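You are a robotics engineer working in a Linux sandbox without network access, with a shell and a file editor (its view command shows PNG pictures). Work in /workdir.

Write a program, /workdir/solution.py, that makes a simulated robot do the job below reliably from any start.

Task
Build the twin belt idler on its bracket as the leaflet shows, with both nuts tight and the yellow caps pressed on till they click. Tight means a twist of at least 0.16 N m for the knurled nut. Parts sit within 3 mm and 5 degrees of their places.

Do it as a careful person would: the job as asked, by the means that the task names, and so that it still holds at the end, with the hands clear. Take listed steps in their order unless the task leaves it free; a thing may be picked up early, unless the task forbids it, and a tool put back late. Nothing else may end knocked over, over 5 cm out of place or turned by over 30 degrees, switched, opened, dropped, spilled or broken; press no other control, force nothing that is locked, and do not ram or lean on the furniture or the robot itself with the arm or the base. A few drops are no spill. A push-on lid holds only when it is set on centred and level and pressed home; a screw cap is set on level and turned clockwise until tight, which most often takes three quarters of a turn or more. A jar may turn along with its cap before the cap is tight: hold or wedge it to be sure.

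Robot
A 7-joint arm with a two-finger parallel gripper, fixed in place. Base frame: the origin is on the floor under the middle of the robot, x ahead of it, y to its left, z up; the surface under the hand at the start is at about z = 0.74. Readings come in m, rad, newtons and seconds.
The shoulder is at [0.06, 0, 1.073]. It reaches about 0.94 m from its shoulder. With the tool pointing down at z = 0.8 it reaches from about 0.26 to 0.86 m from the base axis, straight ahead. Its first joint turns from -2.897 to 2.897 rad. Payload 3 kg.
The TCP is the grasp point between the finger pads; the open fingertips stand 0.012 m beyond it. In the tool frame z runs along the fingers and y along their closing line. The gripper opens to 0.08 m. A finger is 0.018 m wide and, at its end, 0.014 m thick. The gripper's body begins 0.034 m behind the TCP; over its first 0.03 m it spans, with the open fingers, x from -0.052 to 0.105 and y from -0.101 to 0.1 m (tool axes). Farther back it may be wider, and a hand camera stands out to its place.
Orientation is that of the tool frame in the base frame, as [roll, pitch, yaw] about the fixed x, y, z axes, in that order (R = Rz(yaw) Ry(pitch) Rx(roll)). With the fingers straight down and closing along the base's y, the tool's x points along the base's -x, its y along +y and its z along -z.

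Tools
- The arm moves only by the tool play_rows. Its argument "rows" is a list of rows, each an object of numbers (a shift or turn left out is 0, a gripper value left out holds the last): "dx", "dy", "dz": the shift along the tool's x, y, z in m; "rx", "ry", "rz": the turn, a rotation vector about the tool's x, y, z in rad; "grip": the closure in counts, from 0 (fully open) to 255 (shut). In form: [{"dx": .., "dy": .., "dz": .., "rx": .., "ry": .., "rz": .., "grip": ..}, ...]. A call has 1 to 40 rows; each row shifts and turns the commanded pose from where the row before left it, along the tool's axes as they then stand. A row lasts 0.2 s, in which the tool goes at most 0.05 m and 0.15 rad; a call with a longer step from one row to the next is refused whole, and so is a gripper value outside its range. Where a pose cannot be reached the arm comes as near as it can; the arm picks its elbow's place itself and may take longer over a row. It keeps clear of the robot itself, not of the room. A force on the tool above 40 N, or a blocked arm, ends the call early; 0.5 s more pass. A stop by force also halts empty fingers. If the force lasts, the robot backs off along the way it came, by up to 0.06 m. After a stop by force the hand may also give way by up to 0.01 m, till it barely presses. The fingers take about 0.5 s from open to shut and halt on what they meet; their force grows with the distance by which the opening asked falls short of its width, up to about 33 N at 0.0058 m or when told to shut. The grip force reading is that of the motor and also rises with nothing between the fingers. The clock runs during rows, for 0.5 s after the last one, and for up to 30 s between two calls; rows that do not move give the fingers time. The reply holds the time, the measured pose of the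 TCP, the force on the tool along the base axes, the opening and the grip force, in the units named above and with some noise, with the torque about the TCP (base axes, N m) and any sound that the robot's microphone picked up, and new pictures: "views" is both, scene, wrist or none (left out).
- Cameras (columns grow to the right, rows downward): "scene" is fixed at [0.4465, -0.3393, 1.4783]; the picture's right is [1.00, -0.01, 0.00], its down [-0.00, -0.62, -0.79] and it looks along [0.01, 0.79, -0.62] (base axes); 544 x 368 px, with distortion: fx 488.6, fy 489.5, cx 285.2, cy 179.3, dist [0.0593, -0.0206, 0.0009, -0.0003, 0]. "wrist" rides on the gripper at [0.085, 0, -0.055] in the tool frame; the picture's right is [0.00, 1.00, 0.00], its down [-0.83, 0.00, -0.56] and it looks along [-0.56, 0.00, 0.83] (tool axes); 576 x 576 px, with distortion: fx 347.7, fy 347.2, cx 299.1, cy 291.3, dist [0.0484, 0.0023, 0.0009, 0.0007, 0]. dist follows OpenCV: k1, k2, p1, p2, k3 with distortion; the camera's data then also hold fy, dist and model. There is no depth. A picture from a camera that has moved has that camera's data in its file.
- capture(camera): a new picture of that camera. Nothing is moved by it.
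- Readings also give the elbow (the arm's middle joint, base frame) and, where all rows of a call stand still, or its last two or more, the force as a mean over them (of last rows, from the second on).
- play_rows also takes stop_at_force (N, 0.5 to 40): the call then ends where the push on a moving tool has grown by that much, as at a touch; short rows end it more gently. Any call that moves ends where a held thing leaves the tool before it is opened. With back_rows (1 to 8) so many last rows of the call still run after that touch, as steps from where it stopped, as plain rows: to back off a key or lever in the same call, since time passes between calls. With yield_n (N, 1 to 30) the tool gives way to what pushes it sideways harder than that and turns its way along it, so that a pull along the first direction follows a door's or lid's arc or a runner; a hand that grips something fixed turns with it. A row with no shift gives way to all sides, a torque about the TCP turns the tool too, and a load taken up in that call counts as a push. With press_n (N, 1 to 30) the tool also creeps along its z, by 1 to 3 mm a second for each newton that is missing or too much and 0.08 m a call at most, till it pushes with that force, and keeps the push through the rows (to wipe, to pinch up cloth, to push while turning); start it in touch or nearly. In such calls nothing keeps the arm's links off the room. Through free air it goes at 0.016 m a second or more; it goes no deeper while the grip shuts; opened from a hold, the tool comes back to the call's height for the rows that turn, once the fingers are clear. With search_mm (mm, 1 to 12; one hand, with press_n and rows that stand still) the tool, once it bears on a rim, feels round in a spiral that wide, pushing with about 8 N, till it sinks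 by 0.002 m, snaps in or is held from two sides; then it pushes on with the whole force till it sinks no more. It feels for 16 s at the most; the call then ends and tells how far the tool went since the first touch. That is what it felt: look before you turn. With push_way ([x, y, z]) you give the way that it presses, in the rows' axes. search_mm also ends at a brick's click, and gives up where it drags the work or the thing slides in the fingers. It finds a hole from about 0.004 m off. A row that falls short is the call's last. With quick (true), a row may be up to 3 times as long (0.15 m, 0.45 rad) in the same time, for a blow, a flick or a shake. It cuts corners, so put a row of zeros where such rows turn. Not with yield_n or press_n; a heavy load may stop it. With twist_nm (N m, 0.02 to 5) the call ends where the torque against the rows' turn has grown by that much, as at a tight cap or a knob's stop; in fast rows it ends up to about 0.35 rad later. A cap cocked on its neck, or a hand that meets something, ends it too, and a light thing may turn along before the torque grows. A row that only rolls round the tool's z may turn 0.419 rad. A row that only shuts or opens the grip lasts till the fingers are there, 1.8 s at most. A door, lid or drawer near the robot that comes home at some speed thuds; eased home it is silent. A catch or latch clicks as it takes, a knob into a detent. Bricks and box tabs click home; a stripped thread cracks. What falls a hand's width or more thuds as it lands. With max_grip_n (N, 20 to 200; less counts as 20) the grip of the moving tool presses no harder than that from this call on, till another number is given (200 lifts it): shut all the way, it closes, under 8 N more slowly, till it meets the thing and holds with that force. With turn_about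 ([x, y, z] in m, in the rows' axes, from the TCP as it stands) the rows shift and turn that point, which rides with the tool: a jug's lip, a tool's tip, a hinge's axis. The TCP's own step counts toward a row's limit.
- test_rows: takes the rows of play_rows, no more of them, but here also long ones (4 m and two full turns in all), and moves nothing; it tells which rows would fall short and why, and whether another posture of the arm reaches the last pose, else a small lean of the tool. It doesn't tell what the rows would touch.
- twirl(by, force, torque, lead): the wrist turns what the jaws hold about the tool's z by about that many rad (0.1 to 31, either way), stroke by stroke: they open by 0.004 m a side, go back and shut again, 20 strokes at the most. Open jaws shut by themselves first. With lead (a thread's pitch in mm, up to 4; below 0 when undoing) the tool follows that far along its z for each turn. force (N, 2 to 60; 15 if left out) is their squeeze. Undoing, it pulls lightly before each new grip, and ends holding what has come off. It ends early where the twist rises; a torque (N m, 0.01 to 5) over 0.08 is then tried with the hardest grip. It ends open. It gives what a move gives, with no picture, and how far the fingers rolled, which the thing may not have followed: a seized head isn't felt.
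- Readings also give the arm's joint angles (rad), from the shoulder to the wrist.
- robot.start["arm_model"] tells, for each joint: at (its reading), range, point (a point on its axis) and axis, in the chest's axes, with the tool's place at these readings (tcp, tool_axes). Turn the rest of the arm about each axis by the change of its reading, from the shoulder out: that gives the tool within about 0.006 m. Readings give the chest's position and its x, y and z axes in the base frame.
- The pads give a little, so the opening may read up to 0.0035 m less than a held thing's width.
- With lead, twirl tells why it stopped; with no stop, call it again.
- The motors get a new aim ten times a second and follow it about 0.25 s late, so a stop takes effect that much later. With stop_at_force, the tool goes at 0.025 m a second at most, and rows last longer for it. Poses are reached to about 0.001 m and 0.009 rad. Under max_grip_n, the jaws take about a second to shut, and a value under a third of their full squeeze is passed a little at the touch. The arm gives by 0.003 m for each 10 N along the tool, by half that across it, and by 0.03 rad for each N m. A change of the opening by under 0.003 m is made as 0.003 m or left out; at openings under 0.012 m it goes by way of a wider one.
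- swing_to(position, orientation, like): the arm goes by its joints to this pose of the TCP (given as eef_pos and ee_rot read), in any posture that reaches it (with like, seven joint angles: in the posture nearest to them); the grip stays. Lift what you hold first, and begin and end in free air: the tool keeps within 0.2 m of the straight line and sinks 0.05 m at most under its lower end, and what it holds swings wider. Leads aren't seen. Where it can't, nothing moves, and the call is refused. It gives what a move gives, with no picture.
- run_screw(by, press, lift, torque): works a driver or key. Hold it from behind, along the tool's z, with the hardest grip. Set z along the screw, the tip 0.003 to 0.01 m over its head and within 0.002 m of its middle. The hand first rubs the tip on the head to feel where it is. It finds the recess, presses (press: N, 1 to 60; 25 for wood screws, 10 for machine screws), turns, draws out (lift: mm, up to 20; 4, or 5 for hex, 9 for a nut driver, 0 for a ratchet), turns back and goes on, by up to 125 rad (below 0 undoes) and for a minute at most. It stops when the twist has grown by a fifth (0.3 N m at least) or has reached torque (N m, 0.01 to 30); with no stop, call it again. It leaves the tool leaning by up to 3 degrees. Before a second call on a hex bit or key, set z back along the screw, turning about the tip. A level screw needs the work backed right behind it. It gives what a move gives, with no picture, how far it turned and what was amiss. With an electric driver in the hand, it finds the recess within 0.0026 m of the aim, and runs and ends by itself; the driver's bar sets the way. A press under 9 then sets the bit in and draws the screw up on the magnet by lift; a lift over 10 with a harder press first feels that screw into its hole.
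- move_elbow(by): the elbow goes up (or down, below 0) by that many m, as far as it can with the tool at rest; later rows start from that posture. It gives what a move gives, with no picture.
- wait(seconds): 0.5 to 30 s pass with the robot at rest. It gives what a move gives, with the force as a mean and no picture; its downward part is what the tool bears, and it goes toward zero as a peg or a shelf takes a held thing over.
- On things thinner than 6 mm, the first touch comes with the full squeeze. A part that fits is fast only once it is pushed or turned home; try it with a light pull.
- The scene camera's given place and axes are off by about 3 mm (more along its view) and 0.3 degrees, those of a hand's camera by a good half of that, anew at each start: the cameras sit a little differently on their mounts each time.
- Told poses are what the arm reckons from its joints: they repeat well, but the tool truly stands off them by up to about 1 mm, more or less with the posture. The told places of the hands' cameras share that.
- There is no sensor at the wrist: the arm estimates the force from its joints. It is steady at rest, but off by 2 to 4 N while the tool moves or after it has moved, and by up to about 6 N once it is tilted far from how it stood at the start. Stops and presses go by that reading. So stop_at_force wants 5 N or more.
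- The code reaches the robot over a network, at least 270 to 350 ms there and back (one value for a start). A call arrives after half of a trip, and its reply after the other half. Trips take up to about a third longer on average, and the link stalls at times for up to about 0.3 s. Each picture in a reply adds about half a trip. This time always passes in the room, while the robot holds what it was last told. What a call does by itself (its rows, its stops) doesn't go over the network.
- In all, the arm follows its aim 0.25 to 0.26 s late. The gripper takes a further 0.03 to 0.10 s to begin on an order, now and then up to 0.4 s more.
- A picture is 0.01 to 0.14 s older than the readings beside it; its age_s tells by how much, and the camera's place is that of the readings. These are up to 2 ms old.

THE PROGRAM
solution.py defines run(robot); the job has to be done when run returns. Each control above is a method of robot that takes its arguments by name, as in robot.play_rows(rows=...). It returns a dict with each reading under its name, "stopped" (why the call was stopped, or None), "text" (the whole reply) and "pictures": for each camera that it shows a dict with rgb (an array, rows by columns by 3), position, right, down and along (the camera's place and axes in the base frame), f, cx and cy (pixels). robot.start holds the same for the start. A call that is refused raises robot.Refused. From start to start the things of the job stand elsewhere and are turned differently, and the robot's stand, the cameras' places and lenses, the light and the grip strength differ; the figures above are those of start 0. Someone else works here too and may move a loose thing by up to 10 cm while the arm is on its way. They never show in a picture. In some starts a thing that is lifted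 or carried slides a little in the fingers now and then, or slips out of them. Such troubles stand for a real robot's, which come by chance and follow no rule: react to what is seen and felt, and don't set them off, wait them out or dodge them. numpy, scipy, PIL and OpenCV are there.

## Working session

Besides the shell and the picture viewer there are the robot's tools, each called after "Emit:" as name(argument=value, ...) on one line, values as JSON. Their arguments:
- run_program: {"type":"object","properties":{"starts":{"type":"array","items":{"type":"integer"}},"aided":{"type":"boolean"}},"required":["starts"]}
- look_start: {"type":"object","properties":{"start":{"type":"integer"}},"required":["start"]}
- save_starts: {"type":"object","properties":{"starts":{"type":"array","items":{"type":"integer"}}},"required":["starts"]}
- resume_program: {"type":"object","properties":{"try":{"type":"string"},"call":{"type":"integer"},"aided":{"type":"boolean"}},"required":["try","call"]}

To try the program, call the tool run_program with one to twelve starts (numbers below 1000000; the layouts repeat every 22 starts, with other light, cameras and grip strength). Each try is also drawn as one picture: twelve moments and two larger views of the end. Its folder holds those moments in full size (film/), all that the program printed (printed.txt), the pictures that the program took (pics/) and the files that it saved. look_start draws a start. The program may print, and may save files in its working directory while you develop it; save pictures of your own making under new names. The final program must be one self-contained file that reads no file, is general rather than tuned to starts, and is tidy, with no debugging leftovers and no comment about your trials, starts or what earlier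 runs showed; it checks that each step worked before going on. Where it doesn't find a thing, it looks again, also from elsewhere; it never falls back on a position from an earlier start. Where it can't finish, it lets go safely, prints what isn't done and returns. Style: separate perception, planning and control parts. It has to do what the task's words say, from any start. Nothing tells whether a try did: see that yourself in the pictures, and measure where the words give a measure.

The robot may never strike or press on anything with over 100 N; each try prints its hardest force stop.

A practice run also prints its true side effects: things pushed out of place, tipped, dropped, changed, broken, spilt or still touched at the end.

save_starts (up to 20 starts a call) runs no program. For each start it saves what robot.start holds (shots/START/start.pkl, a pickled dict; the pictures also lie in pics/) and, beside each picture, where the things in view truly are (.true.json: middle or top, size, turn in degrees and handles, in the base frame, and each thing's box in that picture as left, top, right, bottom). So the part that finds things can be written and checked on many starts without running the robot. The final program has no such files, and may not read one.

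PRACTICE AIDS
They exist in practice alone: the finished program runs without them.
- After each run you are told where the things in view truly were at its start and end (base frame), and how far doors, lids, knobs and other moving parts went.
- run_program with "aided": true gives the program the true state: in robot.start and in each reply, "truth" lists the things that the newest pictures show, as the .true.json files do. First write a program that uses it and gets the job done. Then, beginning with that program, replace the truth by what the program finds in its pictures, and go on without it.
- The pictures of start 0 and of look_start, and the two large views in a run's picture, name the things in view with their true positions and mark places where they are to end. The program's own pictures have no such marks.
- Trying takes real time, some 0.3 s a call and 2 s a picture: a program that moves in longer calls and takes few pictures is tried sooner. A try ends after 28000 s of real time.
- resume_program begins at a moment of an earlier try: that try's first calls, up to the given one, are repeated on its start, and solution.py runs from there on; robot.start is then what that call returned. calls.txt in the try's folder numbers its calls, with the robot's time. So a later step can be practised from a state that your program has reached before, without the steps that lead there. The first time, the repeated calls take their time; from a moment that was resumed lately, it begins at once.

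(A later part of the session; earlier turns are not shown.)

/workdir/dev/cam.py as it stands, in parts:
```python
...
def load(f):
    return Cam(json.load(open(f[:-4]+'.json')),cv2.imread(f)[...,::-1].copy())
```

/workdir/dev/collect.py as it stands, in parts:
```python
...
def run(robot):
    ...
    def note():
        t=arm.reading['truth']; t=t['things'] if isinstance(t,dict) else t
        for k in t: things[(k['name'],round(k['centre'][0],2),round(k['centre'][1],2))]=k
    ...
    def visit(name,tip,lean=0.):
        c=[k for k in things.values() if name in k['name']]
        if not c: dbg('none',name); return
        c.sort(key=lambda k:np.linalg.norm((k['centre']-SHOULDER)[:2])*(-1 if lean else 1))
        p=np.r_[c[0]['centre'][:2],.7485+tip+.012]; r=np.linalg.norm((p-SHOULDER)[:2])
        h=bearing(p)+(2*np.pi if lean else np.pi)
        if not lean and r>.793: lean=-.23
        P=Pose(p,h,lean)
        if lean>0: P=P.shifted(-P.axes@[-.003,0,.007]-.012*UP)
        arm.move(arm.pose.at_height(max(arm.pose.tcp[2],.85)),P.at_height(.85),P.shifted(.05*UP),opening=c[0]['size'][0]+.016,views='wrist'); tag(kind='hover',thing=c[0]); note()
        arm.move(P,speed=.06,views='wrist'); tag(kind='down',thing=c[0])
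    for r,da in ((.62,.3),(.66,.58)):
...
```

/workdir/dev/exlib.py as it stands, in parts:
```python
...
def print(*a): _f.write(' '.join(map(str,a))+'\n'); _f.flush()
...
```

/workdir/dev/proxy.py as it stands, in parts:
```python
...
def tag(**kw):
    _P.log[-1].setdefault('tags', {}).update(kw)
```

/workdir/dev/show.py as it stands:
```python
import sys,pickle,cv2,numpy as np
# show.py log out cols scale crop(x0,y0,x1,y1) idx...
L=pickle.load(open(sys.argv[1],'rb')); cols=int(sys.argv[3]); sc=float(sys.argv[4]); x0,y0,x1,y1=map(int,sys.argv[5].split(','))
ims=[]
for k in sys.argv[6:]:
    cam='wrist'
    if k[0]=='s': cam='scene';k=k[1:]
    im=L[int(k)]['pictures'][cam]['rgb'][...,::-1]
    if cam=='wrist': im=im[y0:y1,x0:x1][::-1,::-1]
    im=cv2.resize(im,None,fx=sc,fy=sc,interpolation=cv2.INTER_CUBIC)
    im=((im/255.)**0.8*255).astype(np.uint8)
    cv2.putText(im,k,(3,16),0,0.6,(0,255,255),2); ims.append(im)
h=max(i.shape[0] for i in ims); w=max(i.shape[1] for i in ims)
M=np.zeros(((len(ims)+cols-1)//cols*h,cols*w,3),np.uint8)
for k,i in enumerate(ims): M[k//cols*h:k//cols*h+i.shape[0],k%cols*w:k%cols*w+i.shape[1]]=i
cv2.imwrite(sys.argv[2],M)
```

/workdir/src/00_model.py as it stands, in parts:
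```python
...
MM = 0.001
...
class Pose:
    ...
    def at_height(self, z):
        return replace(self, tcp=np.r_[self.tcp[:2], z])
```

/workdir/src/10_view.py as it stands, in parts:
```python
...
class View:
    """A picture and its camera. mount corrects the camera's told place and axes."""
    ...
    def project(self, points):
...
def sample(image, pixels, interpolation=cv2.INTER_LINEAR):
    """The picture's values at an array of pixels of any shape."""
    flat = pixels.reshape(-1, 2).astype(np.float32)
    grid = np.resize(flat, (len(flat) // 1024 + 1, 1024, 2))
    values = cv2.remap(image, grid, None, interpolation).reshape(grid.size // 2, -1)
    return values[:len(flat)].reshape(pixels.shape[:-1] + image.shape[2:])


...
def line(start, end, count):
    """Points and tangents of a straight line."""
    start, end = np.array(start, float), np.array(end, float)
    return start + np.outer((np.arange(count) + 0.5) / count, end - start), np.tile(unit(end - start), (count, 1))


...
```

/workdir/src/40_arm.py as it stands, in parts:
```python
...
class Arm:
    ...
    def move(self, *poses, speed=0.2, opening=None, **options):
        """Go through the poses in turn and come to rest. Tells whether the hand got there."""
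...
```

View /workdir/pics/a.png

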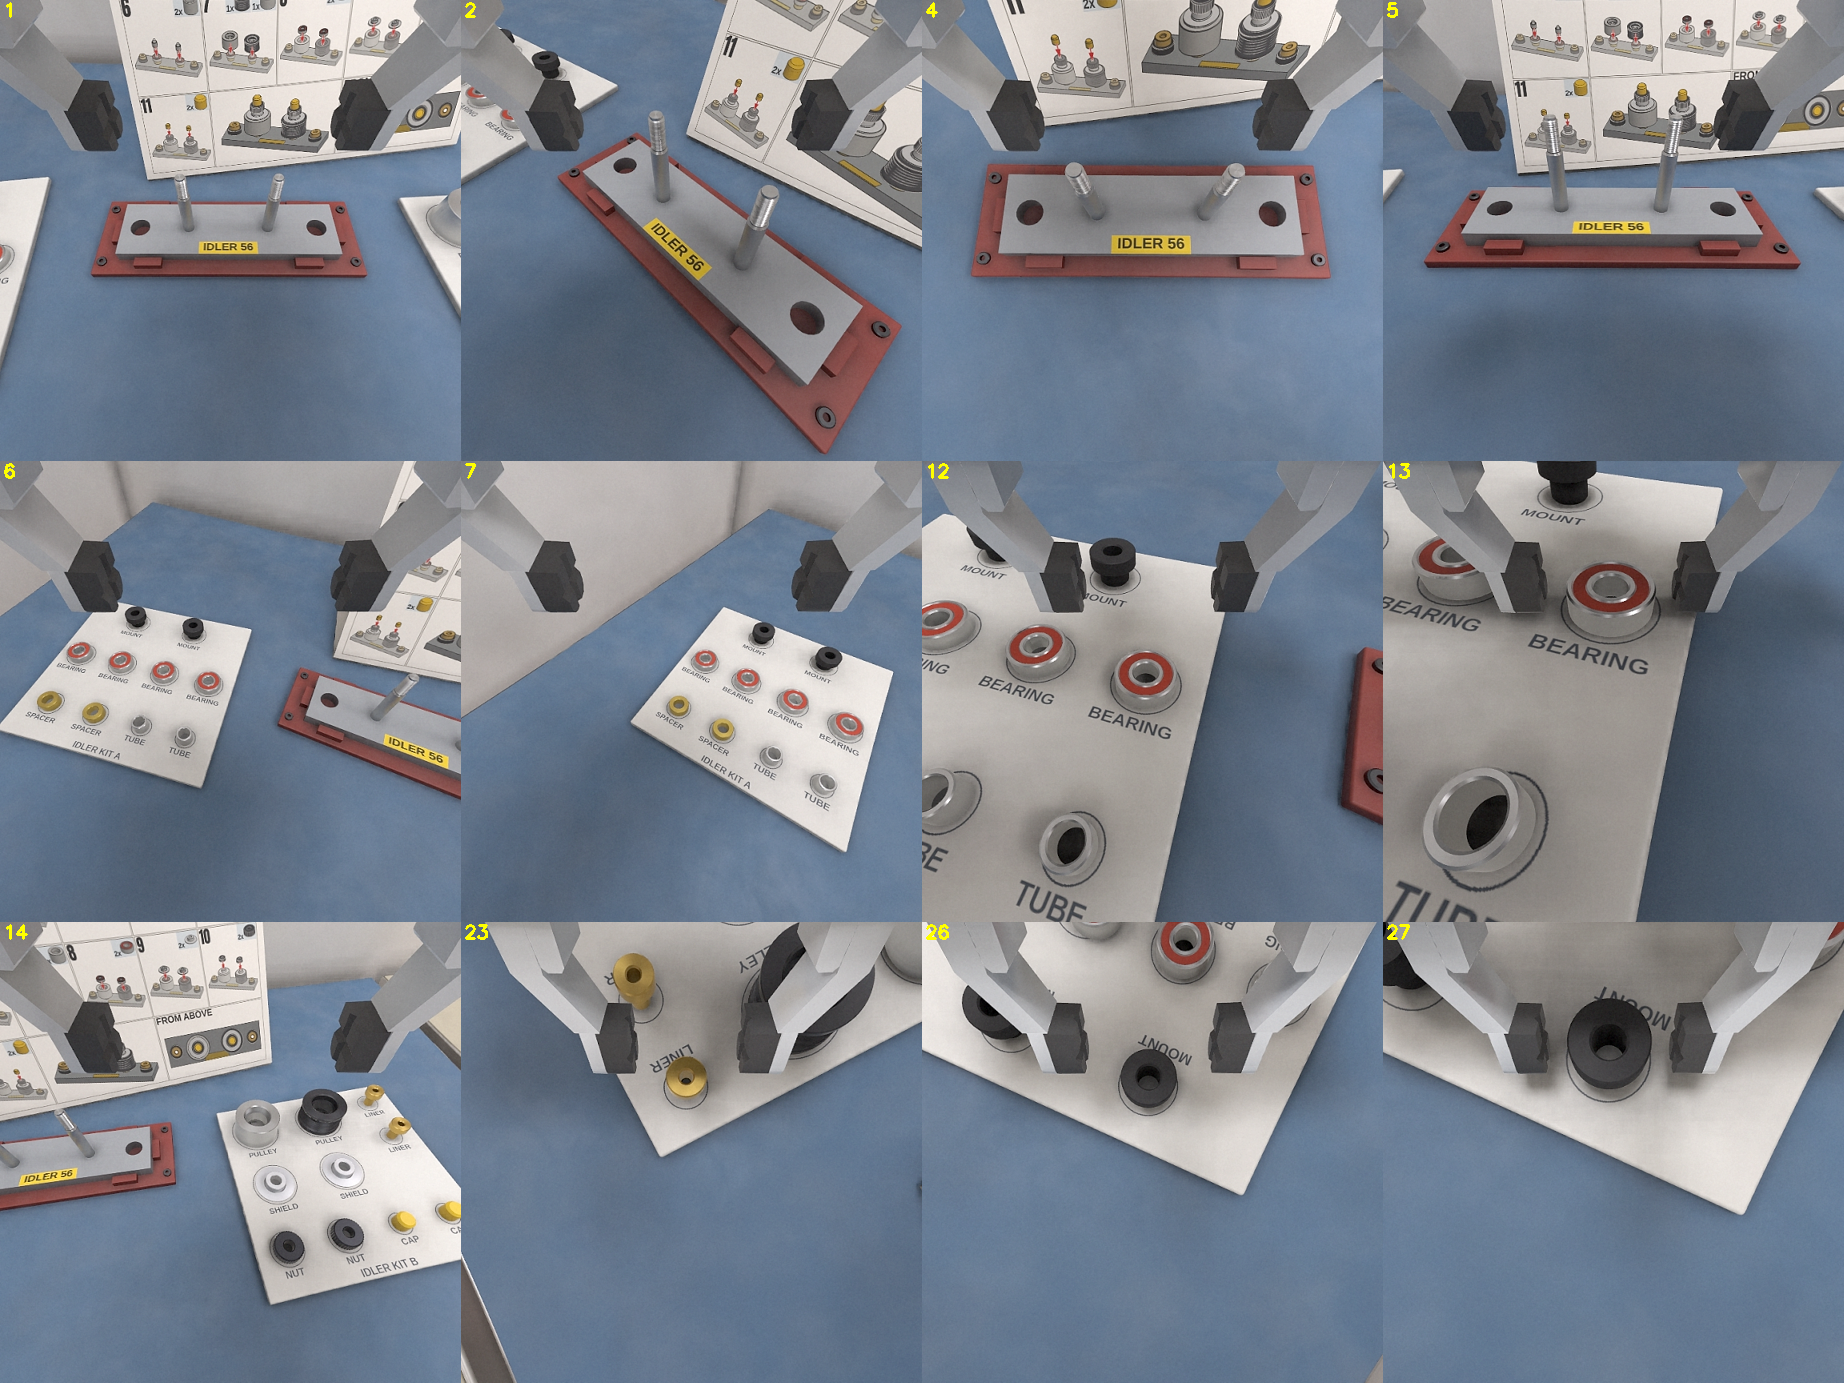

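```bash
cd /workdir && python3 - <<'EOF'
s=open('dev/collect.py').read()
s=s.replace("tag(kind='down',thing=c[0])","tag(kind='down',thing=c[0]); note(); arm.move(P.at_height(.85))")
open('dev/collect.py','w').write(s)
EOF
cat src/00_model.py src/10_view.py src/40_arm.py dev/collect.py dev/proxy.py > solution.py
```

```text
(no output)
```

Emit:
run_program(starts=[44,46,47,49,50,53,55,57,59,61,63,65], aided=true)

```text
start 44: the program ran to its end; ended at 94 s after 35 calls; force stops 0; side effects: none; picture: runs/013_start44/film.png
truly, at the start (base frame, m): spacer ring middle [0.086, 0.781, 0.753], turned -63.0 degrees; ball bearing middle [0.154, 0.824, 0.753], turned -63.0 degrees; ball bearing middle [0.209, 0.713, 0.753], turned -63.0 degrees; distance tube middle [0.139, 0.674, 0.755], turned -63.0 degrees; plain pulley middle [0.732, 0.394, 0.764], turned -69.0 degrees; dust shield middle [0.655, 0.364, 0.753], turned -69.0 degrees; rubber mount middle [0.247, 0.817, 0.758], turned -63.0 degrees; mount liner middle [0.805, 0.24, 0.761], turned -69.0 degrees; spacer ring middle [0.113, 0.727, 0.753], turned -63.0 degrees; ball bearing middle [0.181, 0.769, 0.753], turned -63.0 degrees; ball bearing middle [0.237, 0.658, 0.753], turned -63.0 degrees; distance tube middle [0.164, 0.625, 0.755], turned -63.0 degrees; ribbed pulley middle [0.765, 0.31, 0.764], turned -69.0 degrees; dust shield middle [0.686, 0.284, 0.753], turned -69.0 degrees; rubber mount middle [0.287, 0.736, 0.758], turned -63.0 degrees; mount liner middle [0.749, 0.218, 0.761], turned -69.0 degrees
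truly, at the end (base frame, m): spacer ring middle [0.086, 0.781, 0.753], turned -63.0 degrees; ball bearing middle [0.154, 0.824, 0.753], turned -63.0 degrees; ball bearing middle [0.209, 0.713, 0.753], turned -63.0 degrees; plain pulley middle [0.732, 0.394, 0.764], turned -69.0 degrees; dust shield middle [0.655, 0.364, 0.753], turned -69.0 degrees; rubber mount middle [0.247, 0.817, 0.758], turned -63.0 degrees; mount liner middle [0.805, 0.24, 0.761], turned -69.0 degrees; spacer ring middle [0.113, 0.727, 0.753], turned -63.0 degrees; ball bearing middle [0.181, 0.769, 0.753], turned -63.0 degrees; ball bearing middle [0.302, 0.694, 0.753], turned -66.0 degrees; ribbed pulley middle [0.765, 0.31, 0.764], turned -69.0 degrees; dust shield middle [0.686, 0.284, 0.753], turned -69.0 degrees; rubber mount middle [0.287, 0.736, 0.758], turned -63.0 degrees; mount liner middle [0.749, 0.218, 0.761], turned -69.0 degrees; knurled nut middle [0.582, 0.348, 0.754], turned -69.0 degrees; thread cap middle [0.629, 0.23, 0.755], turned -69.0 degrees

start 46: the program ran to its end; ended at 94 s after 35 calls; force stops 0; side effects: none; picture: runs/013_start46/film.png
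truly, at the start (base frame, m): spacer ring middle [0.116, 0.685, 0.753], turned -13.0 degrees; ball bearing middle [0.126, 0.764, 0.753], turned -13.0 degrees; ball bearing middle [0.247, 0.737, 0.753], turned -13.0 degrees; distance tube middle [0.233, 0.658, 0.755], turned -13.0 degrees; plain pulley middle [0.724, 0.422, 0.764], turned -64.0 degrees; dust shield middle [0.651, 0.386, 0.753], turned -64.0 degrees; rubber mount middle [0.19, 0.832, 0.758], turned -13.0 degrees; mount liner middle [0.809, 0.274, 0.761], turned -64.0 degrees; spacer ring middle [0.174, 0.671, 0.753], turned -13.0 degrees; ball bearing middle [0.186, 0.751, 0.753], turned -13.0 degrees; ball bearing middle [0.307, 0.723, 0.753], turned -13.0 degrees; distance tube middle [0.286, 0.646, 0.755], turned -13.0 degrees; ribbed pulley middle [0.764, 0.341, 0.764], turned -64.0 degrees; dust shield middle [0.688, 0.31, 0.753], turned -64.0 degrees; rubber mount middle [0.278, 0.812, 0.758], turned -13.0 degrees; mount liner middle [0.755, 0.248, 0.761], turned -64.0 degrees
truly, at the end (base frame, m): ball bearing middle [0.126, 0.764, 0.753], turned -13.0 degrees; ball bearing middle [0.247, 0.737, 0.753], turned -13.0 degrees; distance tube middle [0.233, 0.658, 0.755], turned -13.0 degrees; plain pulley middle [0.724, 0.422, 0.764], turned -64.0 degrees; dust shield middle [0.651, 0.386, 0.753], turned -64.0 degrees; rubber mount middle [0.19, 0.832, 0.758], turned -13.0 degrees; mount liner middle [0.809, 0.274, 0.761], turned -64.0 degrees; spacer ring middle [0.174, 0.671, 0.753], turned -13.0 degrees; ball bearing middle [0.186, 0.751, 0.753], turned -13.0 degrees; ball bearing middle [0.307, 0.723, 0.753], turned -13.0 degrees; distance tube middle [0.286, 0.646, 0.755], turned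 -13.0 degrees; ribbed pulley middle [0.764, 0.341, 0.764], turned -64.0 degrees; dust shield middle [0.688, 0.31, 0.753], turned -64.0 degrees; rubber mount middle [0.278, 0.812, 0.758], turned -13.0 degrees; mount liner middle [0.755, 0.248, 0.761], turned -64.0 degrees; knurled nut middle [0.579, 0.365, 0.754], turned -64.0 degrees

start 47: the program ran to its end; ended at 96 s after 35 calls; force stops 0; side effects: none; picture: runs/013_start47/film.png
truly, at the start (base frame, m): spacer ring middle [0.118, 0.724, 0.753], turned -43.0 degrees; ball bearing middle [0.167, 0.788, 0.753], turned -43.0 degrees; ball bearing middle [0.257, 0.703, 0.753], turned -43.0 degrees; distance tube middle [0.205, 0.642, 0.755], turned -43.0 degrees; plain pulley middle [0.701, 0.414, 0.764], turned -32.0 degrees; dust shield middle [0.658, 0.344, 0.753], turned -32.0 degrees; rubber mount middle [0.256, 0.813, 0.758], turned -43.0 degrees; mount liner middle [0.852, 0.335, 0.761], turned -32.0 degrees; spacer ring middle [0.161, 0.683, 0.753], turned -43.0 degrees; ball bearing middle [0.212, 0.745, 0.753], turned -43.0 degrees; ball bearing middle [0.302, 0.661, 0.753], turned -43.0 degrees; distance tube middle [0.245, 0.604, 0.755], turned -43.0 degrees; ribbed pulley middle [0.778, 0.367, 0.764], turned -32.0 degrees; dust shield middle [0.731, 0.3, 0.753], turned -32.0 degrees; rubber mount middle [0.322, 0.752, 0.758], turned -43.0 degrees; mount liner middle [0.821, 0.284, 0.761], turned -32.0 degrees
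truly, at the end (base frame, m): ball bearing middle [0.167, 0.788, 0.753], turned -43.0 degrees; ball bearing middle [0.257, 0.703, 0.753], turned -43.0 degrees; distance tube middle [0.205, 0.642, 0.755], turned -43.0 degrees; plain pulley middle [0.701, 0.414, 0.764], turned -32.0 degrees; dust shield middle [0.658, 0.344, 0.753], turned -32.0 degrees; rubber mount middle [0.256, 0.813, 0.758], turned -43.0 degrees; mount liner middle [0.852, 0.335, 0.761], turned -32.0 degrees; spacer ring middle [0.161, 0.683, 0.753], turned -43.0 degrees; ball bearing middle [0.212, 0.745, 0.753], turned -43.0 degrees; ball bearing middle [0.302, 0.661, 0.753], turned -43.0 degrees; distance tube middle [0.245, 0.604, 0.755], turned -43.0 degrees; ribbed pulley middle [0.778, 0.367, 0.764], turned -32.0 degrees; dust shield middle [0.731, 0.3, 0.753], turned -32.0 degrees; rubber mount middle [0.322, 0.752, 0.758], turned -43.0 degrees; mount liner middle [0.821, 0.284, 0.761], turned -32.0 degrees; knurled nut middle [0.609, 0.288, 0.754], turned -32.0 degrees

start 49: the program ran to its end; ended at 93 s after 35 calls; force stops 0; side effects: none; picture: runs/013_start49/film.png
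truly, at the start (base frame, m): spacer ring middle [0.658, 0.501, 0.753], turned -113.0 degrees; ball bearing middle [0.734, 0.476, 0.753], turned -113.0 degrees; ball bearing middle [0.685, 0.363, 0.753], turned -113.0 degrees; distance tube middle [0.61, 0.391, 0.755], turned -113.0 degrees; plain pulley middle [0.711, -0.178, 0.764], turned -100.0 degrees; dust shield middle [0.63, -0.164, 0.753], turned -100.0 degrees; rubber mount middle [0.789, 0.4, 0.758], turned -113.0 degrees; mount liner middle [0.692, -0.348, 0.761], turned -100.0 degrees; spacer ring middle [0.634, 0.446, 0.753], turned -113.0 degrees; ball bearing middle [0.71, 0.419, 0.753], turned -113.0 degrees; ball bearing middle [0.66, 0.306, 0.753], turned -113.0 degrees; distance tube middle [0.588, 0.34, 0.755], turned -113.0 degrees; ribbed pulley middle [0.695, -0.267, 0.764], turned -100.0 degrees; dust shield middle [0.615, -0.247, 0.753], turned -100.0 degrees; rubber mount middle [0.753, 0.318, 0.758], turned -113.0 degrees; mount liner middle [0.633, -0.337, 0.761], turned -100.0 degrees
truly, at the end (base frame, m): spacer ring middle [0.658, 0.501, 0.753], turned -113.0 degrees; ball bearing middle [0.734, 0.476, 0.753], turned -113.0 degrees; ball bearing middle [0.685, 0.363, 0.753], turned -113.0 degrees; distance tube middle [0.61, 0.391, 0.755], turned -113.0 degrees; plain pulley middle [0.711, -0.178, 0.764], turned -100.0 degrees; dust shield middle [0.63, -0.164, 0.753], turned -100.0 degrees; rubber mount middle [0.789, 0.4, 0.758], turned -113.0 degrees; mount liner middle [0.692, -0.348, 0.761], turned -100.0 degrees; spacer ring middle [0.634, 0.446, 0.753], turned -113.0 degrees; ball bearing middle [0.71, 0.419, 0.753], turned -113.0 degrees; ball bearing middle [0.66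, 0.306, 0.753], turned -113.0 degrees; distance tube middle [0.588, 0.34, 0.755], turned -113.0 degrees; ribbed pulley middle [0.695, -0.267, 0.764], turned -100.0 degrees; dust shield middle [0.615, -0.247, 0.753], turned -100.0 degrees; rubber mount middle [0.753, 0.318, 0.758], turned -113.0 degrees; mount liner middle [0.633, -0.337, 0.761], turned -100.0 degrees

start 50: the program ran to its end; ended at 94 s after 35 calls; force stops 0; side effects: none; picture: runs/013_start50/film.png
truly, at the start (base frame, m): spacer ring middle [0.109, 0.694, 0.753], turned -22.0 degrees; ball bearing middle [0.132, 0.771, 0.753], turned -22.0 degrees; ball bearing middle [0.247, 0.724, 0.753], turned -22.0 degrees; distance tube middle [0.22, 0.649, 0.755], turned -22.0 degrees; plain pulley middle [0.692, 0.451, 0.764], turned -50.0 degrees; dust shield middle [0.629, 0.398, 0.753], turned -50.0 degrees; rubber mount middle [0.207, 0.827, 0.758], turned -22.0 degrees; mount liner middle [0.811, 0.328, 0.761], turned -50.0 degrees; spacer ring middle [0.165, 0.671, 0.753], turned -22.0 degrees; ball bearing middle [0.19, 0.748, 0.753], turned -22.0 degrees; ball bearing middle [0.304, 0.7, 0.753], turned -22.0 degrees; distance tube middle [0.271, 0.628, 0.755], turned -22.0 degrees; ribbed pulley middle [0.75, 0.382, 0.764], turned -50.0 degrees; dust shield middle [0.684, 0.333, 0.753], turned -50.0 degrees; rubber mount middle [0.291, 0.793, 0.758], turned -22.0 degrees; mount liner middle [0.765, 0.29, 0.761], turned -50.0 degrees
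truly, at the end (base frame, m): spacer ring middle [0.109, 0.694, 0.753], turned -22.0 degrees; ball bearing middle [0.132, 0.771, 0.753], turned -22.0 degrees; ball bearing middle [0.247, 0.724, 0.753], turned -22.0 degrees; distance tube middle [0.22, 0.649, 0.755], turned -22.0 degrees; plain pulley middle [0.692, 0.451, 0.764], turned -50.0 degrees; dust shield middle [0.629, 0.398, 0.753], turned -50.0 degrees; rubber mount middle [0.207, 0.827, 0.758], turned -22.0 degrees; mount liner middle [0.811, 0.328, 0.761], turned -50.0 degrees; spacer ring middle [0.165, 0.671, 0.753], turned -22.0 degrees; ball bearing middle [0.19, 0.748, 0.753], turned -22.0 degrees; ball bearing middle [0.304, 0.7, 0.753], turned -22.0 degrees; distance tube middle [0.271, 0.628, 0.755], turned -22.0 degrees; ribbed pulley middle [0.75, 0.382, 0.764], turned -50.0 degrees; dust shield middle [0.684, 0.333, 0.753], turned -50.0 degrees; rubber mount middle [0.291, 0.793, 0.758], turned -22.0 degrees; mount liner middle [0.765, 0.29, 0.761], turned -50.0 degrees

start 53: the program ran to its end; ended at 91 s after 35 calls; force stops 0; side effects: none; picture: runs/013_start53/film.png
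truly, at the start (base frame, m): spacer ring middle [0.613, 0.454, 0.753], turned -92.0 degrees; ball bearing middle [0.693, 0.46, 0.753], turned -92.0 degrees; ball bearing middle [0.689, 0.336, 0.753], turned -92.0 degrees; distance tube middle [0.609, 0.334, 0.755], turned -92.0 degrees; plain pulley middle [0.777, -0.233, 0.764], turned -109.0 degrees; dust shield middle [0.7, -0.205, 0.753], turned -109.0 degrees; rubber mount middle [0.771, 0.41, 0.758], turned -92.0 degrees; mount liner middle [0.732, -0.397, 0.761], turned -109.0 degrees; spacer ring middle [0.611, 0.394, 0.753], turned -92.0 degrees; ball bearing middle [0.691, 0.398, 0.753], turned -92.0 degrees; ball bearing middle [0.688, 0.274, 0.753], turned -92.0 degrees; distance tube middle [0.608, 0.279, 0.755], turned -92.0 degrees; ribbed pulley middle [0.747, -0.318, 0.764], turned -109.0 degrees; dust shield middle [0.671, -0.285, 0.753], turned -109.0 degrees; rubber mount middle [0.769, 0.32, 0.758], turned -92.0 degrees; mount liner middle [0.675, -0.377, 0.761], turned -109.0 degrees
truly, at the end (base frame, m): ball bearing middle [0.693, 0.46, 0.753], turned -92.0 degrees; ball bearing middle [0.689, 0.336, 0.753], turned -92.0 degrees; plain pulley middle [0.777, -0.233, 0.764], turned -109.0 degrees; dust shield middle [0.7, -0.205, 0.753], turned -109.0 degrees; rubber mount middle [0.771, 0.41, 0.758], turned -92.0 degrees; mount liner middle [0.732, -0.397, 0.761], turned -109.0 degrees; ball bearing middle [0.691, 0.398, 0.753], turned -92.0 degrees; ball bearing middle [0.688, 0.274, 0.753], turned -92.0 degrees; ribbed pulley middle [0.747, -0.318, 0.764], turned -109.0 degrees; dust shield middle [0.671, -0.285, 0.753], turned -109.0 degrees; rubber mount middle [0.769, 0.32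, 0.758], turned -92.0 degrees; mount liner middle [0.675, -0.377, 0.761], turned -109.0 degrees; knurled nut middle [0.634, -0.169, 0.754], turned -109.0 degrees; thread cap middle [0.592, -0.289, 0.755], turned -109.0 degrees; knurled nut middle [0.612, -0.23, 0.754], turned -109.0 degrees; thread cap middle [0.573, -0.341, 0.755], turned -109.0 degrees

start 55: the program ran to its end; ended at 94 s after 35 calls; force stops 0; side effects: none; picture: runs/013_start55/film.png
truly, at the start (base frame, m): spacer ring middle [0.078, 0.663, 0.753], turned -16.0 degrees; ball bearing middle [0.092, 0.743, 0.753], turned -16.0 degrees; ball bearing middle [0.212, 0.709, 0.753], turned -16.0 degrees; distance tube middle [0.194, 0.631, 0.755], turned -16.0 degrees; plain pulley middle [0.641, 0.399, 0.764], turned -43.0 degrees; dust shield middle [0.584, 0.339, 0.753], turned -43.0 degrees; rubber mount middle [0.16, 0.806, 0.758], turned -16.0 degrees; mount liner middle [0.772, 0.291, 0.761], turned -43.0 degrees; spacer ring middle [0.136, 0.647, 0.753], turned -16.0 degrees; ball bearing middle [0.152, 0.726, 0.753], turned -16.0 degrees; ball bearing middle [0.271, 0.692, 0.753], turned -16.0 degrees; distance tube middle [0.247, 0.616, 0.755], turned -16.0 degrees; ribbed pulley middle [0.706, 0.337, 0.764], turned -43.0 degrees; dust shield middle [0.646, 0.281, 0.753], turned -43.0 degrees; rubber mount middle [0.247, 0.782, 0.758], turned -16.0 degrees; mount liner middle [0.731, 0.247, 0.761], turned -43.0 degrees
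truly, at the end (base frame, m): spacer ring middle [0.078, 0.663, 0.753], turned -16.0 degrees; ball bearing middle [0.092, 0.743, 0.753], turned -16.0 degrees; ball bearing middle [0.212, 0.709, 0.753], turned -16.0 degrees; distance tube middle [0.194, 0.631, 0.755], turned -16.0 degrees; plain pulley middle [0.641, 0.399, 0.764], turned -43.0 degrees; dust shield middle [0.584, 0.339, 0.753], turned -43.0 degrees; rubber mount middle [0.16, 0.806, 0.758], turned -16.0 degrees; mount liner middle [0.772, 0.291, 0.761], turned -43.0 degrees; spacer ring middle [0.136, 0.647, 0.753], turned -16.0 degrees; ball bearing middle [0.152, 0.726, 0.753], turned -16.0 degrees; ball bearing middle [0.271, 0.692, 0.753], turned -16.0 degrees; distance tube middle [0.247, 0.616, 0.755], turned -16.0 degrees; ribbed pulley middle [0.706, 0.337, 0.764], turned -43.0 degrees; dust shield middle [0.646, 0.281, 0.753], turned -43.0 degrees; rubber mount middle [0.247, 0.782, 0.758], turned -16.0 degrees; mount liner middle [0.731, 0.247, 0.761], turned -43.0 degrees

start 57: the program ran to its end; ended at 94 s after 35 calls; force stops 0; side effects: none; picture: runs/013_start57/film.png
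truly, at the start (base frame, m): spacer ring middle [0.142, 0.755, 0.753], turned -50.0 degrees; ball bearing middle [0.198, 0.813, 0.753], turned -50.0 degrees; ball bearing middle [0.278, 0.717, 0.753], turned -50.0 degrees; distance tube middle [0.219, 0.663, 0.755], turned -50.0 degrees; plain pulley middle [0.671, 0.425, 0.764], turned -46.0 degrees; dust shield middle [0.613, 0.368, 0.753], turned -46.0 degrees; rubber mount middle [0.29, 0.827, 0.758], turned -50.0 degrees; mount liner middle [0.799, 0.311, 0.761], turned -46.0 degrees; spacer ring middle [0.18, 0.709, 0.753], turned -50.0 degrees; ball bearing middle [0.238, 0.765, 0.753], turned -50.0 degrees; ball bearing middle [0.317, 0.67, 0.753], turned -50.0 degrees; distance tube middle [0.254, 0.621, 0.755], turned -50.0 degrees; ribbed pulley middle [0.734, 0.36, 0.764], turned -46.0 degrees; dust shield middle [0.672, 0.307, 0.753], turned -46.0 degrees; rubber mount middle [0.348, 0.758, 0.758], turned -50.0 degrees; mount liner middle [0.756, 0.27, 0.761], turned -46.0 degrees
truly, at the end (base frame, m): spacer ring middle [0.142, 0.755, 0.753], turned -50.0 degrees; ball bearing middle [0.198, 0.813, 0.753], turned -50.0 degrees; ball bearing middle [0.278, 0.717, 0.753], turned -50.0 degrees; distance tube middle [0.219, 0.663, 0.755], turned -50.0 degrees; rubber mount middle [0.29, 0.827, 0.758], turned -50.0 degrees; spacer ring middle [0.18, 0.709, 0.753], turned -50.0 degrees; ball bearing middle [0.238, 0.765, 0.753], turned -50.0 degrees; distance tube middle [0.254, 0.621, 0.755], turned -50.0 degrees; rubber mount middle [0.348, 0.758, 0.758], turned -50.0 degrees; knurled nut middle [0.551, 0.325, 0.754], turned -46.0 degrees; knurled nut middle [0.596, 0.279, 0.754], turned -46.0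 degrees; bearing parts board middle [0.254, 0.738, 0.744], turned -50.0 degrees; idler leaflet middle [0.602, 0.803, 0.873], turned -43.0 degrees; idler bracket middle [0.488, 0.559, 0.793], turned -45.0 degrees

start 59: the program ran to its end; ended at 93 s after 35 calls; force stops 0; side effects: none; picture: runs/013_start59/film.png
truly, at the start (base frame, m): spacer ring middle [0.117, 0.709, 0.753], turned -35.0 degrees; ball bearing middle [0.155, 0.779, 0.753], turned -35.0 degrees; ball bearing middle [0.257, 0.709, 0.753], turned -35.0 degrees; distance tube middle [0.215, 0.641, 0.755], turned -35.0 degrees; plain pulley middle [0.705, 0.409, 0.764], turned -46.0 degrees; dust shield middle [0.647, 0.351, 0.753], turned -46.0 degrees; rubber mount middle [0.24, 0.818, 0.758], turned -35.0 degrees; mount liner middle [0.833, 0.296, 0.761], turned -46.0 degrees; spacer ring middle [0.166, 0.675, 0.753], turned -35.0 degrees; ball bearing middle [0.206, 0.744, 0.753], turned -35.0 degrees; ball bearing middle [0.308, 0.673, 0.753], turned -35.0 degrees; distance tube middle [0.26, 0.609, 0.755], turned -35.0 degrees; ribbed pulley middle [0.768, 0.345, 0.764], turned -46.0 degrees; dust shield middle [0.706, 0.291, 0.753], turned -46.0 degrees; rubber mount middle [0.314, 0.767, 0.758], turned -35.0 degrees; mount liner middle [0.79, 0.254, 0.761], turned -46.0 degrees
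truly, at the end (base frame, m): spacer ring middle [0.117, 0.709, 0.753], turned -35.0 degrees; ball bearing middle [0.155, 0.779, 0.753], turned -35.0 degrees; ball bearing middle [0.257, 0.709, 0.753], turned -35.0 degrees; distance tube middle [0.215, 0.641, 0.755], turned -35.0 degrees; plain pulley middle [0.705, 0.409, 0.764], turned -46.0 degrees; dust shield middle [0.647, 0.351, 0.753], turned -46.0 degrees; rubber mount middle [0.24, 0.818, 0.758], turned -35.0 degrees; mount liner middle [0.833, 0.296, 0.761], turned -46.0 degrees; spacer ring middle [0.166, 0.675, 0.753], turned -35.0 degrees; ball bearing middle [0.206, 0.744, 0.753], turned -35.0 degrees; ball bearing middle [0.308, 0.673, 0.753], turned -35.0 degrees; distance tube middle [0.26, 0.609, 0.755], turned -35.0 degrees; ribbed pulley middle [0.768, 0.345, 0.764], turned -46.0 degrees; dust shield middle [0.706, 0.291, 0.753], turned -46.0 degrees; rubber mount middle [0.314, 0.767, 0.758], turned -35.0 degrees; mount liner middle [0.79, 0.254, 0.761], turned -46.0 degrees

start 61: the program ran to its end; ended at 107 s after 41 calls; force stops 0; side effects: none; picture: runs/013_start61/film.png
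truly, at the start (base frame, m): spacer ring middle [0.117, 0.704, 0.753], turned -24.0 degrees; ball bearing middle [0.142, 0.78, 0.753], turned -24.0 degrees; ball bearing middle [0.255, 0.729, 0.753], turned -24.0 degrees; distance tube middle [0.226, 0.655, 0.755], turned -24.0 degrees; plain pulley middle [0.691, 0.44, 0.764], turned -45.0 degrees; dust shield middle [0.633, 0.382, 0.753], turned -45.0 degrees; rubber mount middle [0.219, 0.833, 0.758], turned -24.0 degrees; mount liner middle [0.819, 0.328, 0.761], turned -45.0 degrees; spacer ring middle [0.171, 0.679, 0.753], turned -24.0 degrees; ball bearing middle [0.199, 0.755, 0.753], turned -24.0 degrees; ball bearing middle [0.312, 0.704, 0.753], turned -24.0 degrees; distance tube middle [0.276, 0.632, 0.755], turned -24.0 degrees; ribbed pulley middle [0.754, 0.376, 0.764], turned -45.0 degrees; dust shield middle [0.693, 0.322, 0.753], turned -45.0 degrees; rubber mount middle [0.301, 0.796, 0.758], turned -24.0 degrees; mount liner middle [0.777, 0.286, 0.761], turned -45.0 degrees
truly, at the end (base frame, m): spacer ring middle [0.117, 0.704, 0.753], turned -24.0 degrees; ball bearing middle [0.142, 0.78, 0.753], turned -24.0 degrees; ball bearing middle [0.255, 0.729, 0.753], turned -24.0 degrees; rubber mount middle [0.219, 0.833, 0.758], turned -24.0 degrees; spacer ring middle [0.171, 0.679, 0.753], turned -24.0 degrees; ball bearing middle [0.199, 0.755, 0.753], turned -24.0 degrees; rubber mount middle [0.301, 0.796, 0.758], turned -24.0 degrees; bearing parts board middle [0.225, 0.737, 0.744], turned -24.0 degrees; idler leaflet middle [0.59, 0.799, 0.873], turned -46.0 degrees; idler bracket middle [0.488, 0.559, 0.793], turned -45.0 degrees

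start 63: the program ran to its end; ended at 94 s after 35 calls; force stops 0; side effects: none; picture: runs/013_start63/film.png
truly, at the start (base frame, m): spacer ring middle [0.105, 0.665, 0.753], turned -18.0 degrees; ball bearing middle [0.122, 0.744, 0.753], turned -18.0 degrees; ball bearing middle [0.24, 0.706, 0.753], turned -18.0 degrees; distance tube middle [0.219, 0.628, 0.755], turned -18.0 degrees; plain pulley middle [0.649, 0.427, 0.764], turned -48.0 degrees; dust shield middle [0.588, 0.373, 0.753], turned -48.0 degrees; rubber mount middle [0.192, 0.805, 0.758], turned -18.0 degrees; mount liner middle [0.772, 0.309, 0.761], turned -48.0 degrees; spacer ring middle [0.162, 0.647, 0.753], turned -18.0 degrees; ball bearing middle [0.181, 0.725, 0.753], turned -18.0 degrees; ball bearing middle [0.299, 0.687, 0.753], turned -18.0 degrees; distance tube middle [0.271, 0.611, 0.755], turned -18.0 degrees; ribbed pulley middle [0.709, 0.36, 0.764], turned -48.0 degrees; dust shield middle [0.645, 0.309, 0.753], turned -48.0 degrees; rubber mount middle [0.278, 0.777, 0.758], turned -18.0 degrees; mount liner middle [0.727, 0.269, 0.761], turned -48.0 degrees
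truly, at the end (base frame, m): ball bearing middle [0.122, 0.744, 0.753], turned -18.0 degrees; ball bearing middle [0.24, 0.706, 0.753], turned -18.0 degrees; plain pulley middle [0.649, 0.427, 0.764], turned -48.0 degrees; dust shield middle [0.588, 0.373, 0.753], turned -48.0 degrees; rubber mount middle [0.192, 0.805, 0.758], turned -18.0 degrees; mount liner middle [0.772, 0.309, 0.761], turned -48.0 degrees; ball bearing middle [0.181, 0.725, 0.753], turned -18.0 degrees; ball bearing middle [0.299, 0.687, 0.753], turned -18.0 degrees; distance tube middle [0.271, 0.611, 0.755], turned -18.0 degrees; ribbed pulley middle [0.709, 0.36, 0.764], turned -48.0 degrees; dust shield middle [0.645, 0.309, 0.753], turned -48.0 degrees; rubber mount middle [0.278, 0.777, 0.758], turned -18.0 degrees; mount liner middle [0.727, 0.269, 0.761], turned -48.0 degrees; knurled nut middle [0.525, 0.332, 0.754], turned -48.0 degrees; thread cap middle [0.61, 0.238, 0.755], turned -48.0 degrees; knurled nut middle [0.568, 0.284, 0.754], turned -48.0 degrees

start 65: the program ran to its end; ended at 97 s after 35 calls; force stops 0; side effects: none; picture: runs/013_start65/film.png
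truly, at the start (base frame, m): spacer ring middle [0.061, 0.699, 0.753], turned -46.0 degrees; ball bearing middle [0.113, 0.761, 0.753], turned -46.0 degrees; ball bearing middle [0.199, 0.672, 0.753], turned -46.0 degrees; distance tube middle [0.144, 0.613, 0.755], turned -46.0 degrees; plain pulley middle [0.73, 0.437, 0.764], turned -43.0 degrees; dust shield middle [0.674, 0.376, 0.753], turned -43.0 degrees; rubber mount middle [0.204, 0.782, 0.758], turned -46.0 degrees; mount liner middle [0.863, 0.33, 0.761], turned -43.0 degrees; spacer ring middle [0.102, 0.656, 0.753], turned -46.0 degrees; ball bearing middle [0.156, 0.716, 0.753], turned -46.0 degrees; ball bearing middle [0.242, 0.627, 0.753], turned -46.0 degrees; distance tube middle [0.182, 0.574, 0.755], turned -46.0 degrees; ribbed pulley middle [0.796, 0.376, 0.764], turned -43.0 degrees; dust shield middle [0.736, 0.319, 0.753], turned -43.0 degrees; rubber mount middle [0.266, 0.717, 0.758], turned -46.0 degrees; mount liner middle [0.822, 0.286, 0.761], turned -43.0 degrees
truly, at the end (base frame, m): spacer ring middle [0.061, 0.699, 0.753], turned -46.0 degrees; ball bearing middle [0.113, 0.761, 0.753], turned -46.0 degrees; ball bearing middle [0.199, 0.672, 0.753], turned -46.0 degrees; distance tube middle [0.144, 0.613, 0.755], turned -46.0 degrees; plain pulley middle [0.73, 0.437, 0.764], turned -43.0 degrees; dust shield middle [0.674, 0.376, 0.753], turned -43.0 degrees; rubber mount middle [0.204, 0.782, 0.758], turned -46.0 degrees; mount liner middle [0.863, 0.33, 0.761], turned -43.0 degrees; spacer ring middle [0.102, 0.656, 0.753], turned -46.0 degrees; ball bearing middle [0.156, 0.716, 0.753], turned -46.0 degrees; ball bearing middle [0.242, 0.627, 0.753], turned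 -46.0 degrees; distance tube middle [0.182, 0.574, 0.755], turned -46.0 degrees; ribbed pulley middle [0.796, 0.376, 0.764], turned -43.0 degrees; dust shield middle [0.736, 0.319, 0.753], turned -43.0 degrees; rubber mount middle [0.266, 0.717, 0.758], turned -46.0 degrees; mount liner middle [0.822, 0.286, 0.761], turned -43.0 degrees
```

```bash
cd /workdir && grep -h none runs/013*/log.txt | sort | uniq -c; tail -qn1 runs/013*/log.txt | cut -c1-40
```

```text
     11 none cap
     11 none nut
  #35 t93/65 4  [0.2465, 0.8158, 0.85] F
  #35 t94/62 4  [0.1901, 0.8309, 0.8513]
  #35 t96/64 4  [0.2557, 0.8114, 0.8502]
  #35 t93/64 4  [0.7878, 0.3987, 0.8496]
  #35 t94/61 4  [0.2063, 0.8254, 0.8506]
  #35 t91/62 4  [0.7699, 0.4095, 0.8502]
  #35 t94/56 4  [0.1601, 0.8047, 0.85] F
  #35 t94/64 4  [0.2897, 0.826, 0.8506] 
  #35 t93/58 4  [0.2391, 0.8165, 0.8499]
  #41 t107/64 4  [0.2194, 0.8318, 0.8501
  #35 t94/64 4  [0.192, 0.8041, 0.85] F 
  #35 t97/57 4  [0.2037, 0.7809, 0.8504]
```

```bash
cd /workdir && python3 - <<'EOF'
import pickle,glob
for f in sorted(glob.glob('runs/01[23]*/log.pkl')):
    L=pickle.load(open(f,'rb')); d={}
    for r in L:
        for k in r['truth']:
            if 'idler' in k['name'] or 'board' in k['name']: d[k['name']]=(k['centre'],k['size'],k['yaw'])
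    if d: print(f[5:16],d)
    if '44' in f:
        for i,r in enumerate(L[:20]): print(i,r['eef_pos'],[k['centre'][:2] for k in r['truth'] if 'ball' in k['name']][-1])
EOF
python3 dev/show.py runs/013_start61/log.pkl pics/a.png 5 1.7 185,290,415,480 8 11 14 19 22 9 12 15 20 23 25 28 31 35 39 26 29 32 36 40
```

```text
0 [0.3733, 0.2933, 1.054] [0.237, 0.658]
1 [0.4258, 0.5045, 0.9509] [0.237, 0.658]
2 [0.4759, 0.5259, 0.882] [0.237, 0.658]
3 [0.448, 0.5538, 0.8826] [0.237, 0.658]
4 [0.4837, 0.561, 0.8865] [0.237, 0.658]
5 [0.419, 0.498, 0.8721] [0.237, 0.658]
6 [0.2703, 0.5833, 0.99] [0.237, 0.658]
7 [0.1038, 0.6586, 0.99] [0.237, 0.658]
8 [0.1127, 0.7267, 0.8126] [0.237, 0.658]
9 [0.1134, 0.7271, 0.7628] [0.237, 0.658]
10 [0.1123, 0.727, 0.8501] [0.237, 0.658]
11 [0.1644, 0.6254, 0.815] [0.237, 0.658]
12 [0.1641, 0.625, 0.7653] [0.237, 0.658]
13 [0.1639, 0.6247, 0.8502] [0.237, 0.658]
14 [0.237, 0.6577, 0.8121] [0.303, 0.694]
15 [0.237, 0.658, 0.7627] [0.302, 0.694]
16 [0.2371, 0.6585, 0.8498] [0.302, 0.694]
17 [0.5311, 0.3392, 0.9889] [0.302, 0.694]
18 [0.6814, 0.2232, 0.9894] [0.302, 0.694]
19 [0.6863, 0.284, 0.814] [0.302, 0.694]
```

View /workdir/pics/a.png

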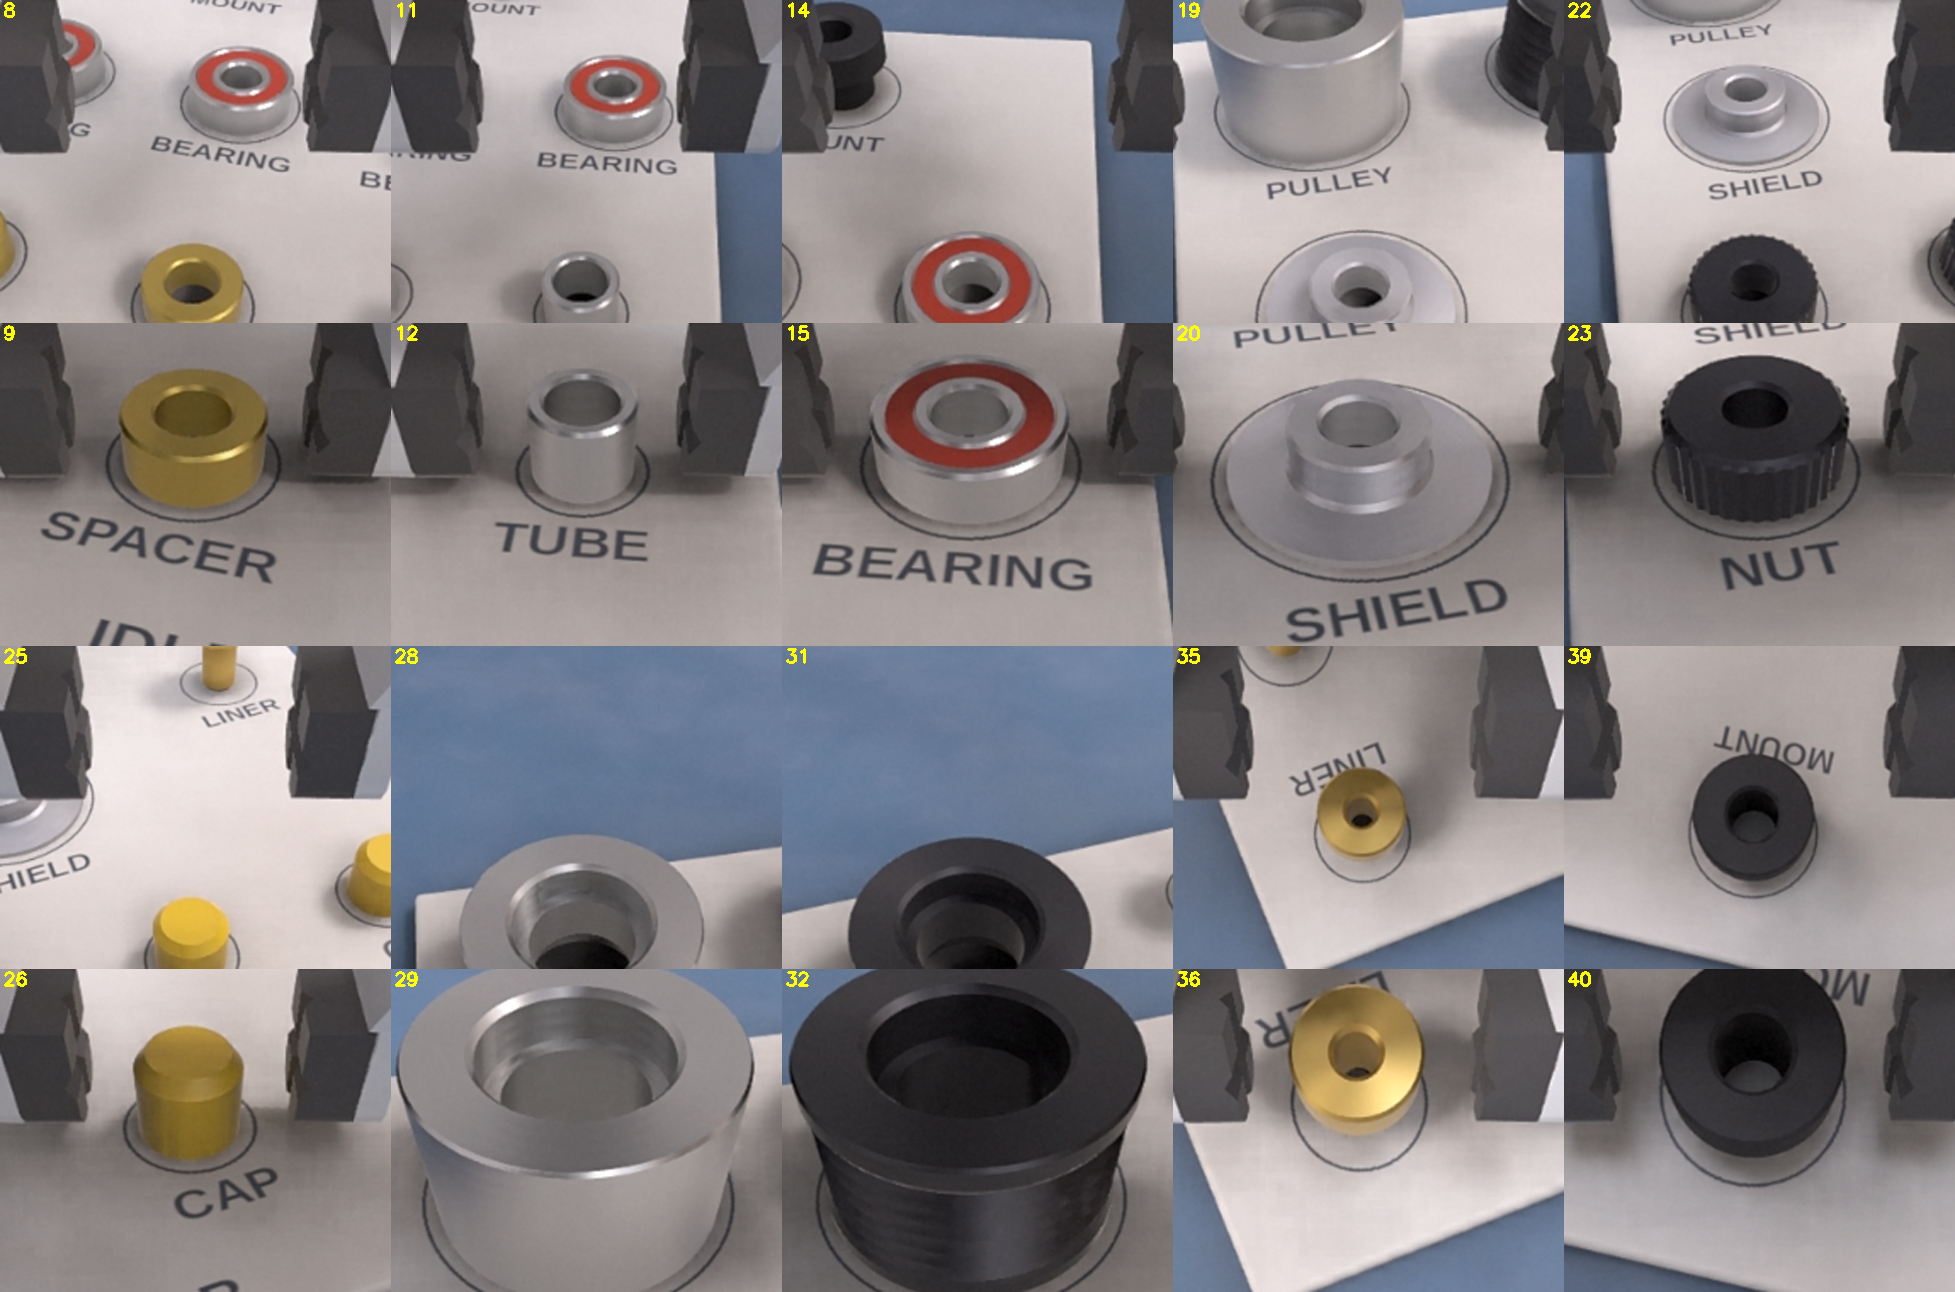

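```bash
cd /workdir && python3 - <<'EOF'
import pickle,numpy as np,cv2
exec(open('src/00_model.py').read()+open('src/10_view.py').read())
L=pickle.load(open('runs/013_start61/log.pkl','rb'))
r=L[35]; v=View(r['pictures']['wrist']); R=Rotation.from_euler('xyz',r['ee_rot']).as_matrix(); p=np.array(r['eef_pos']); w=r['gripper_width']
ys=np.arange(-10,60,.1); zs=np.arange(-40,20,.1)
Y,Z=np.meshgrid(ys,zs)
out=[]
for s in (1,-1):
    P=p+np.stack([9+0*Y,s*(w*500+Y),Z],-1)*MM@R.T
    im=sample(v.rgb,v.project(P)).astype(np.uint8)[...,::-1].copy()
    for y in range(0,60,10): cv2.line(im,((y+10)*10,0),((y+10)*10,600),(0,255,0),1)
    for z in range(-30,20,10): cv2.line(im,(0,(z+40)*10),(700,(z+40)*10),(0,255,0) if z else (0,0,255),1)
    out.append(im)
cv2.imwrite('pics/a.png',np.hstack(out))
EOF
```

```text
(no output)
```

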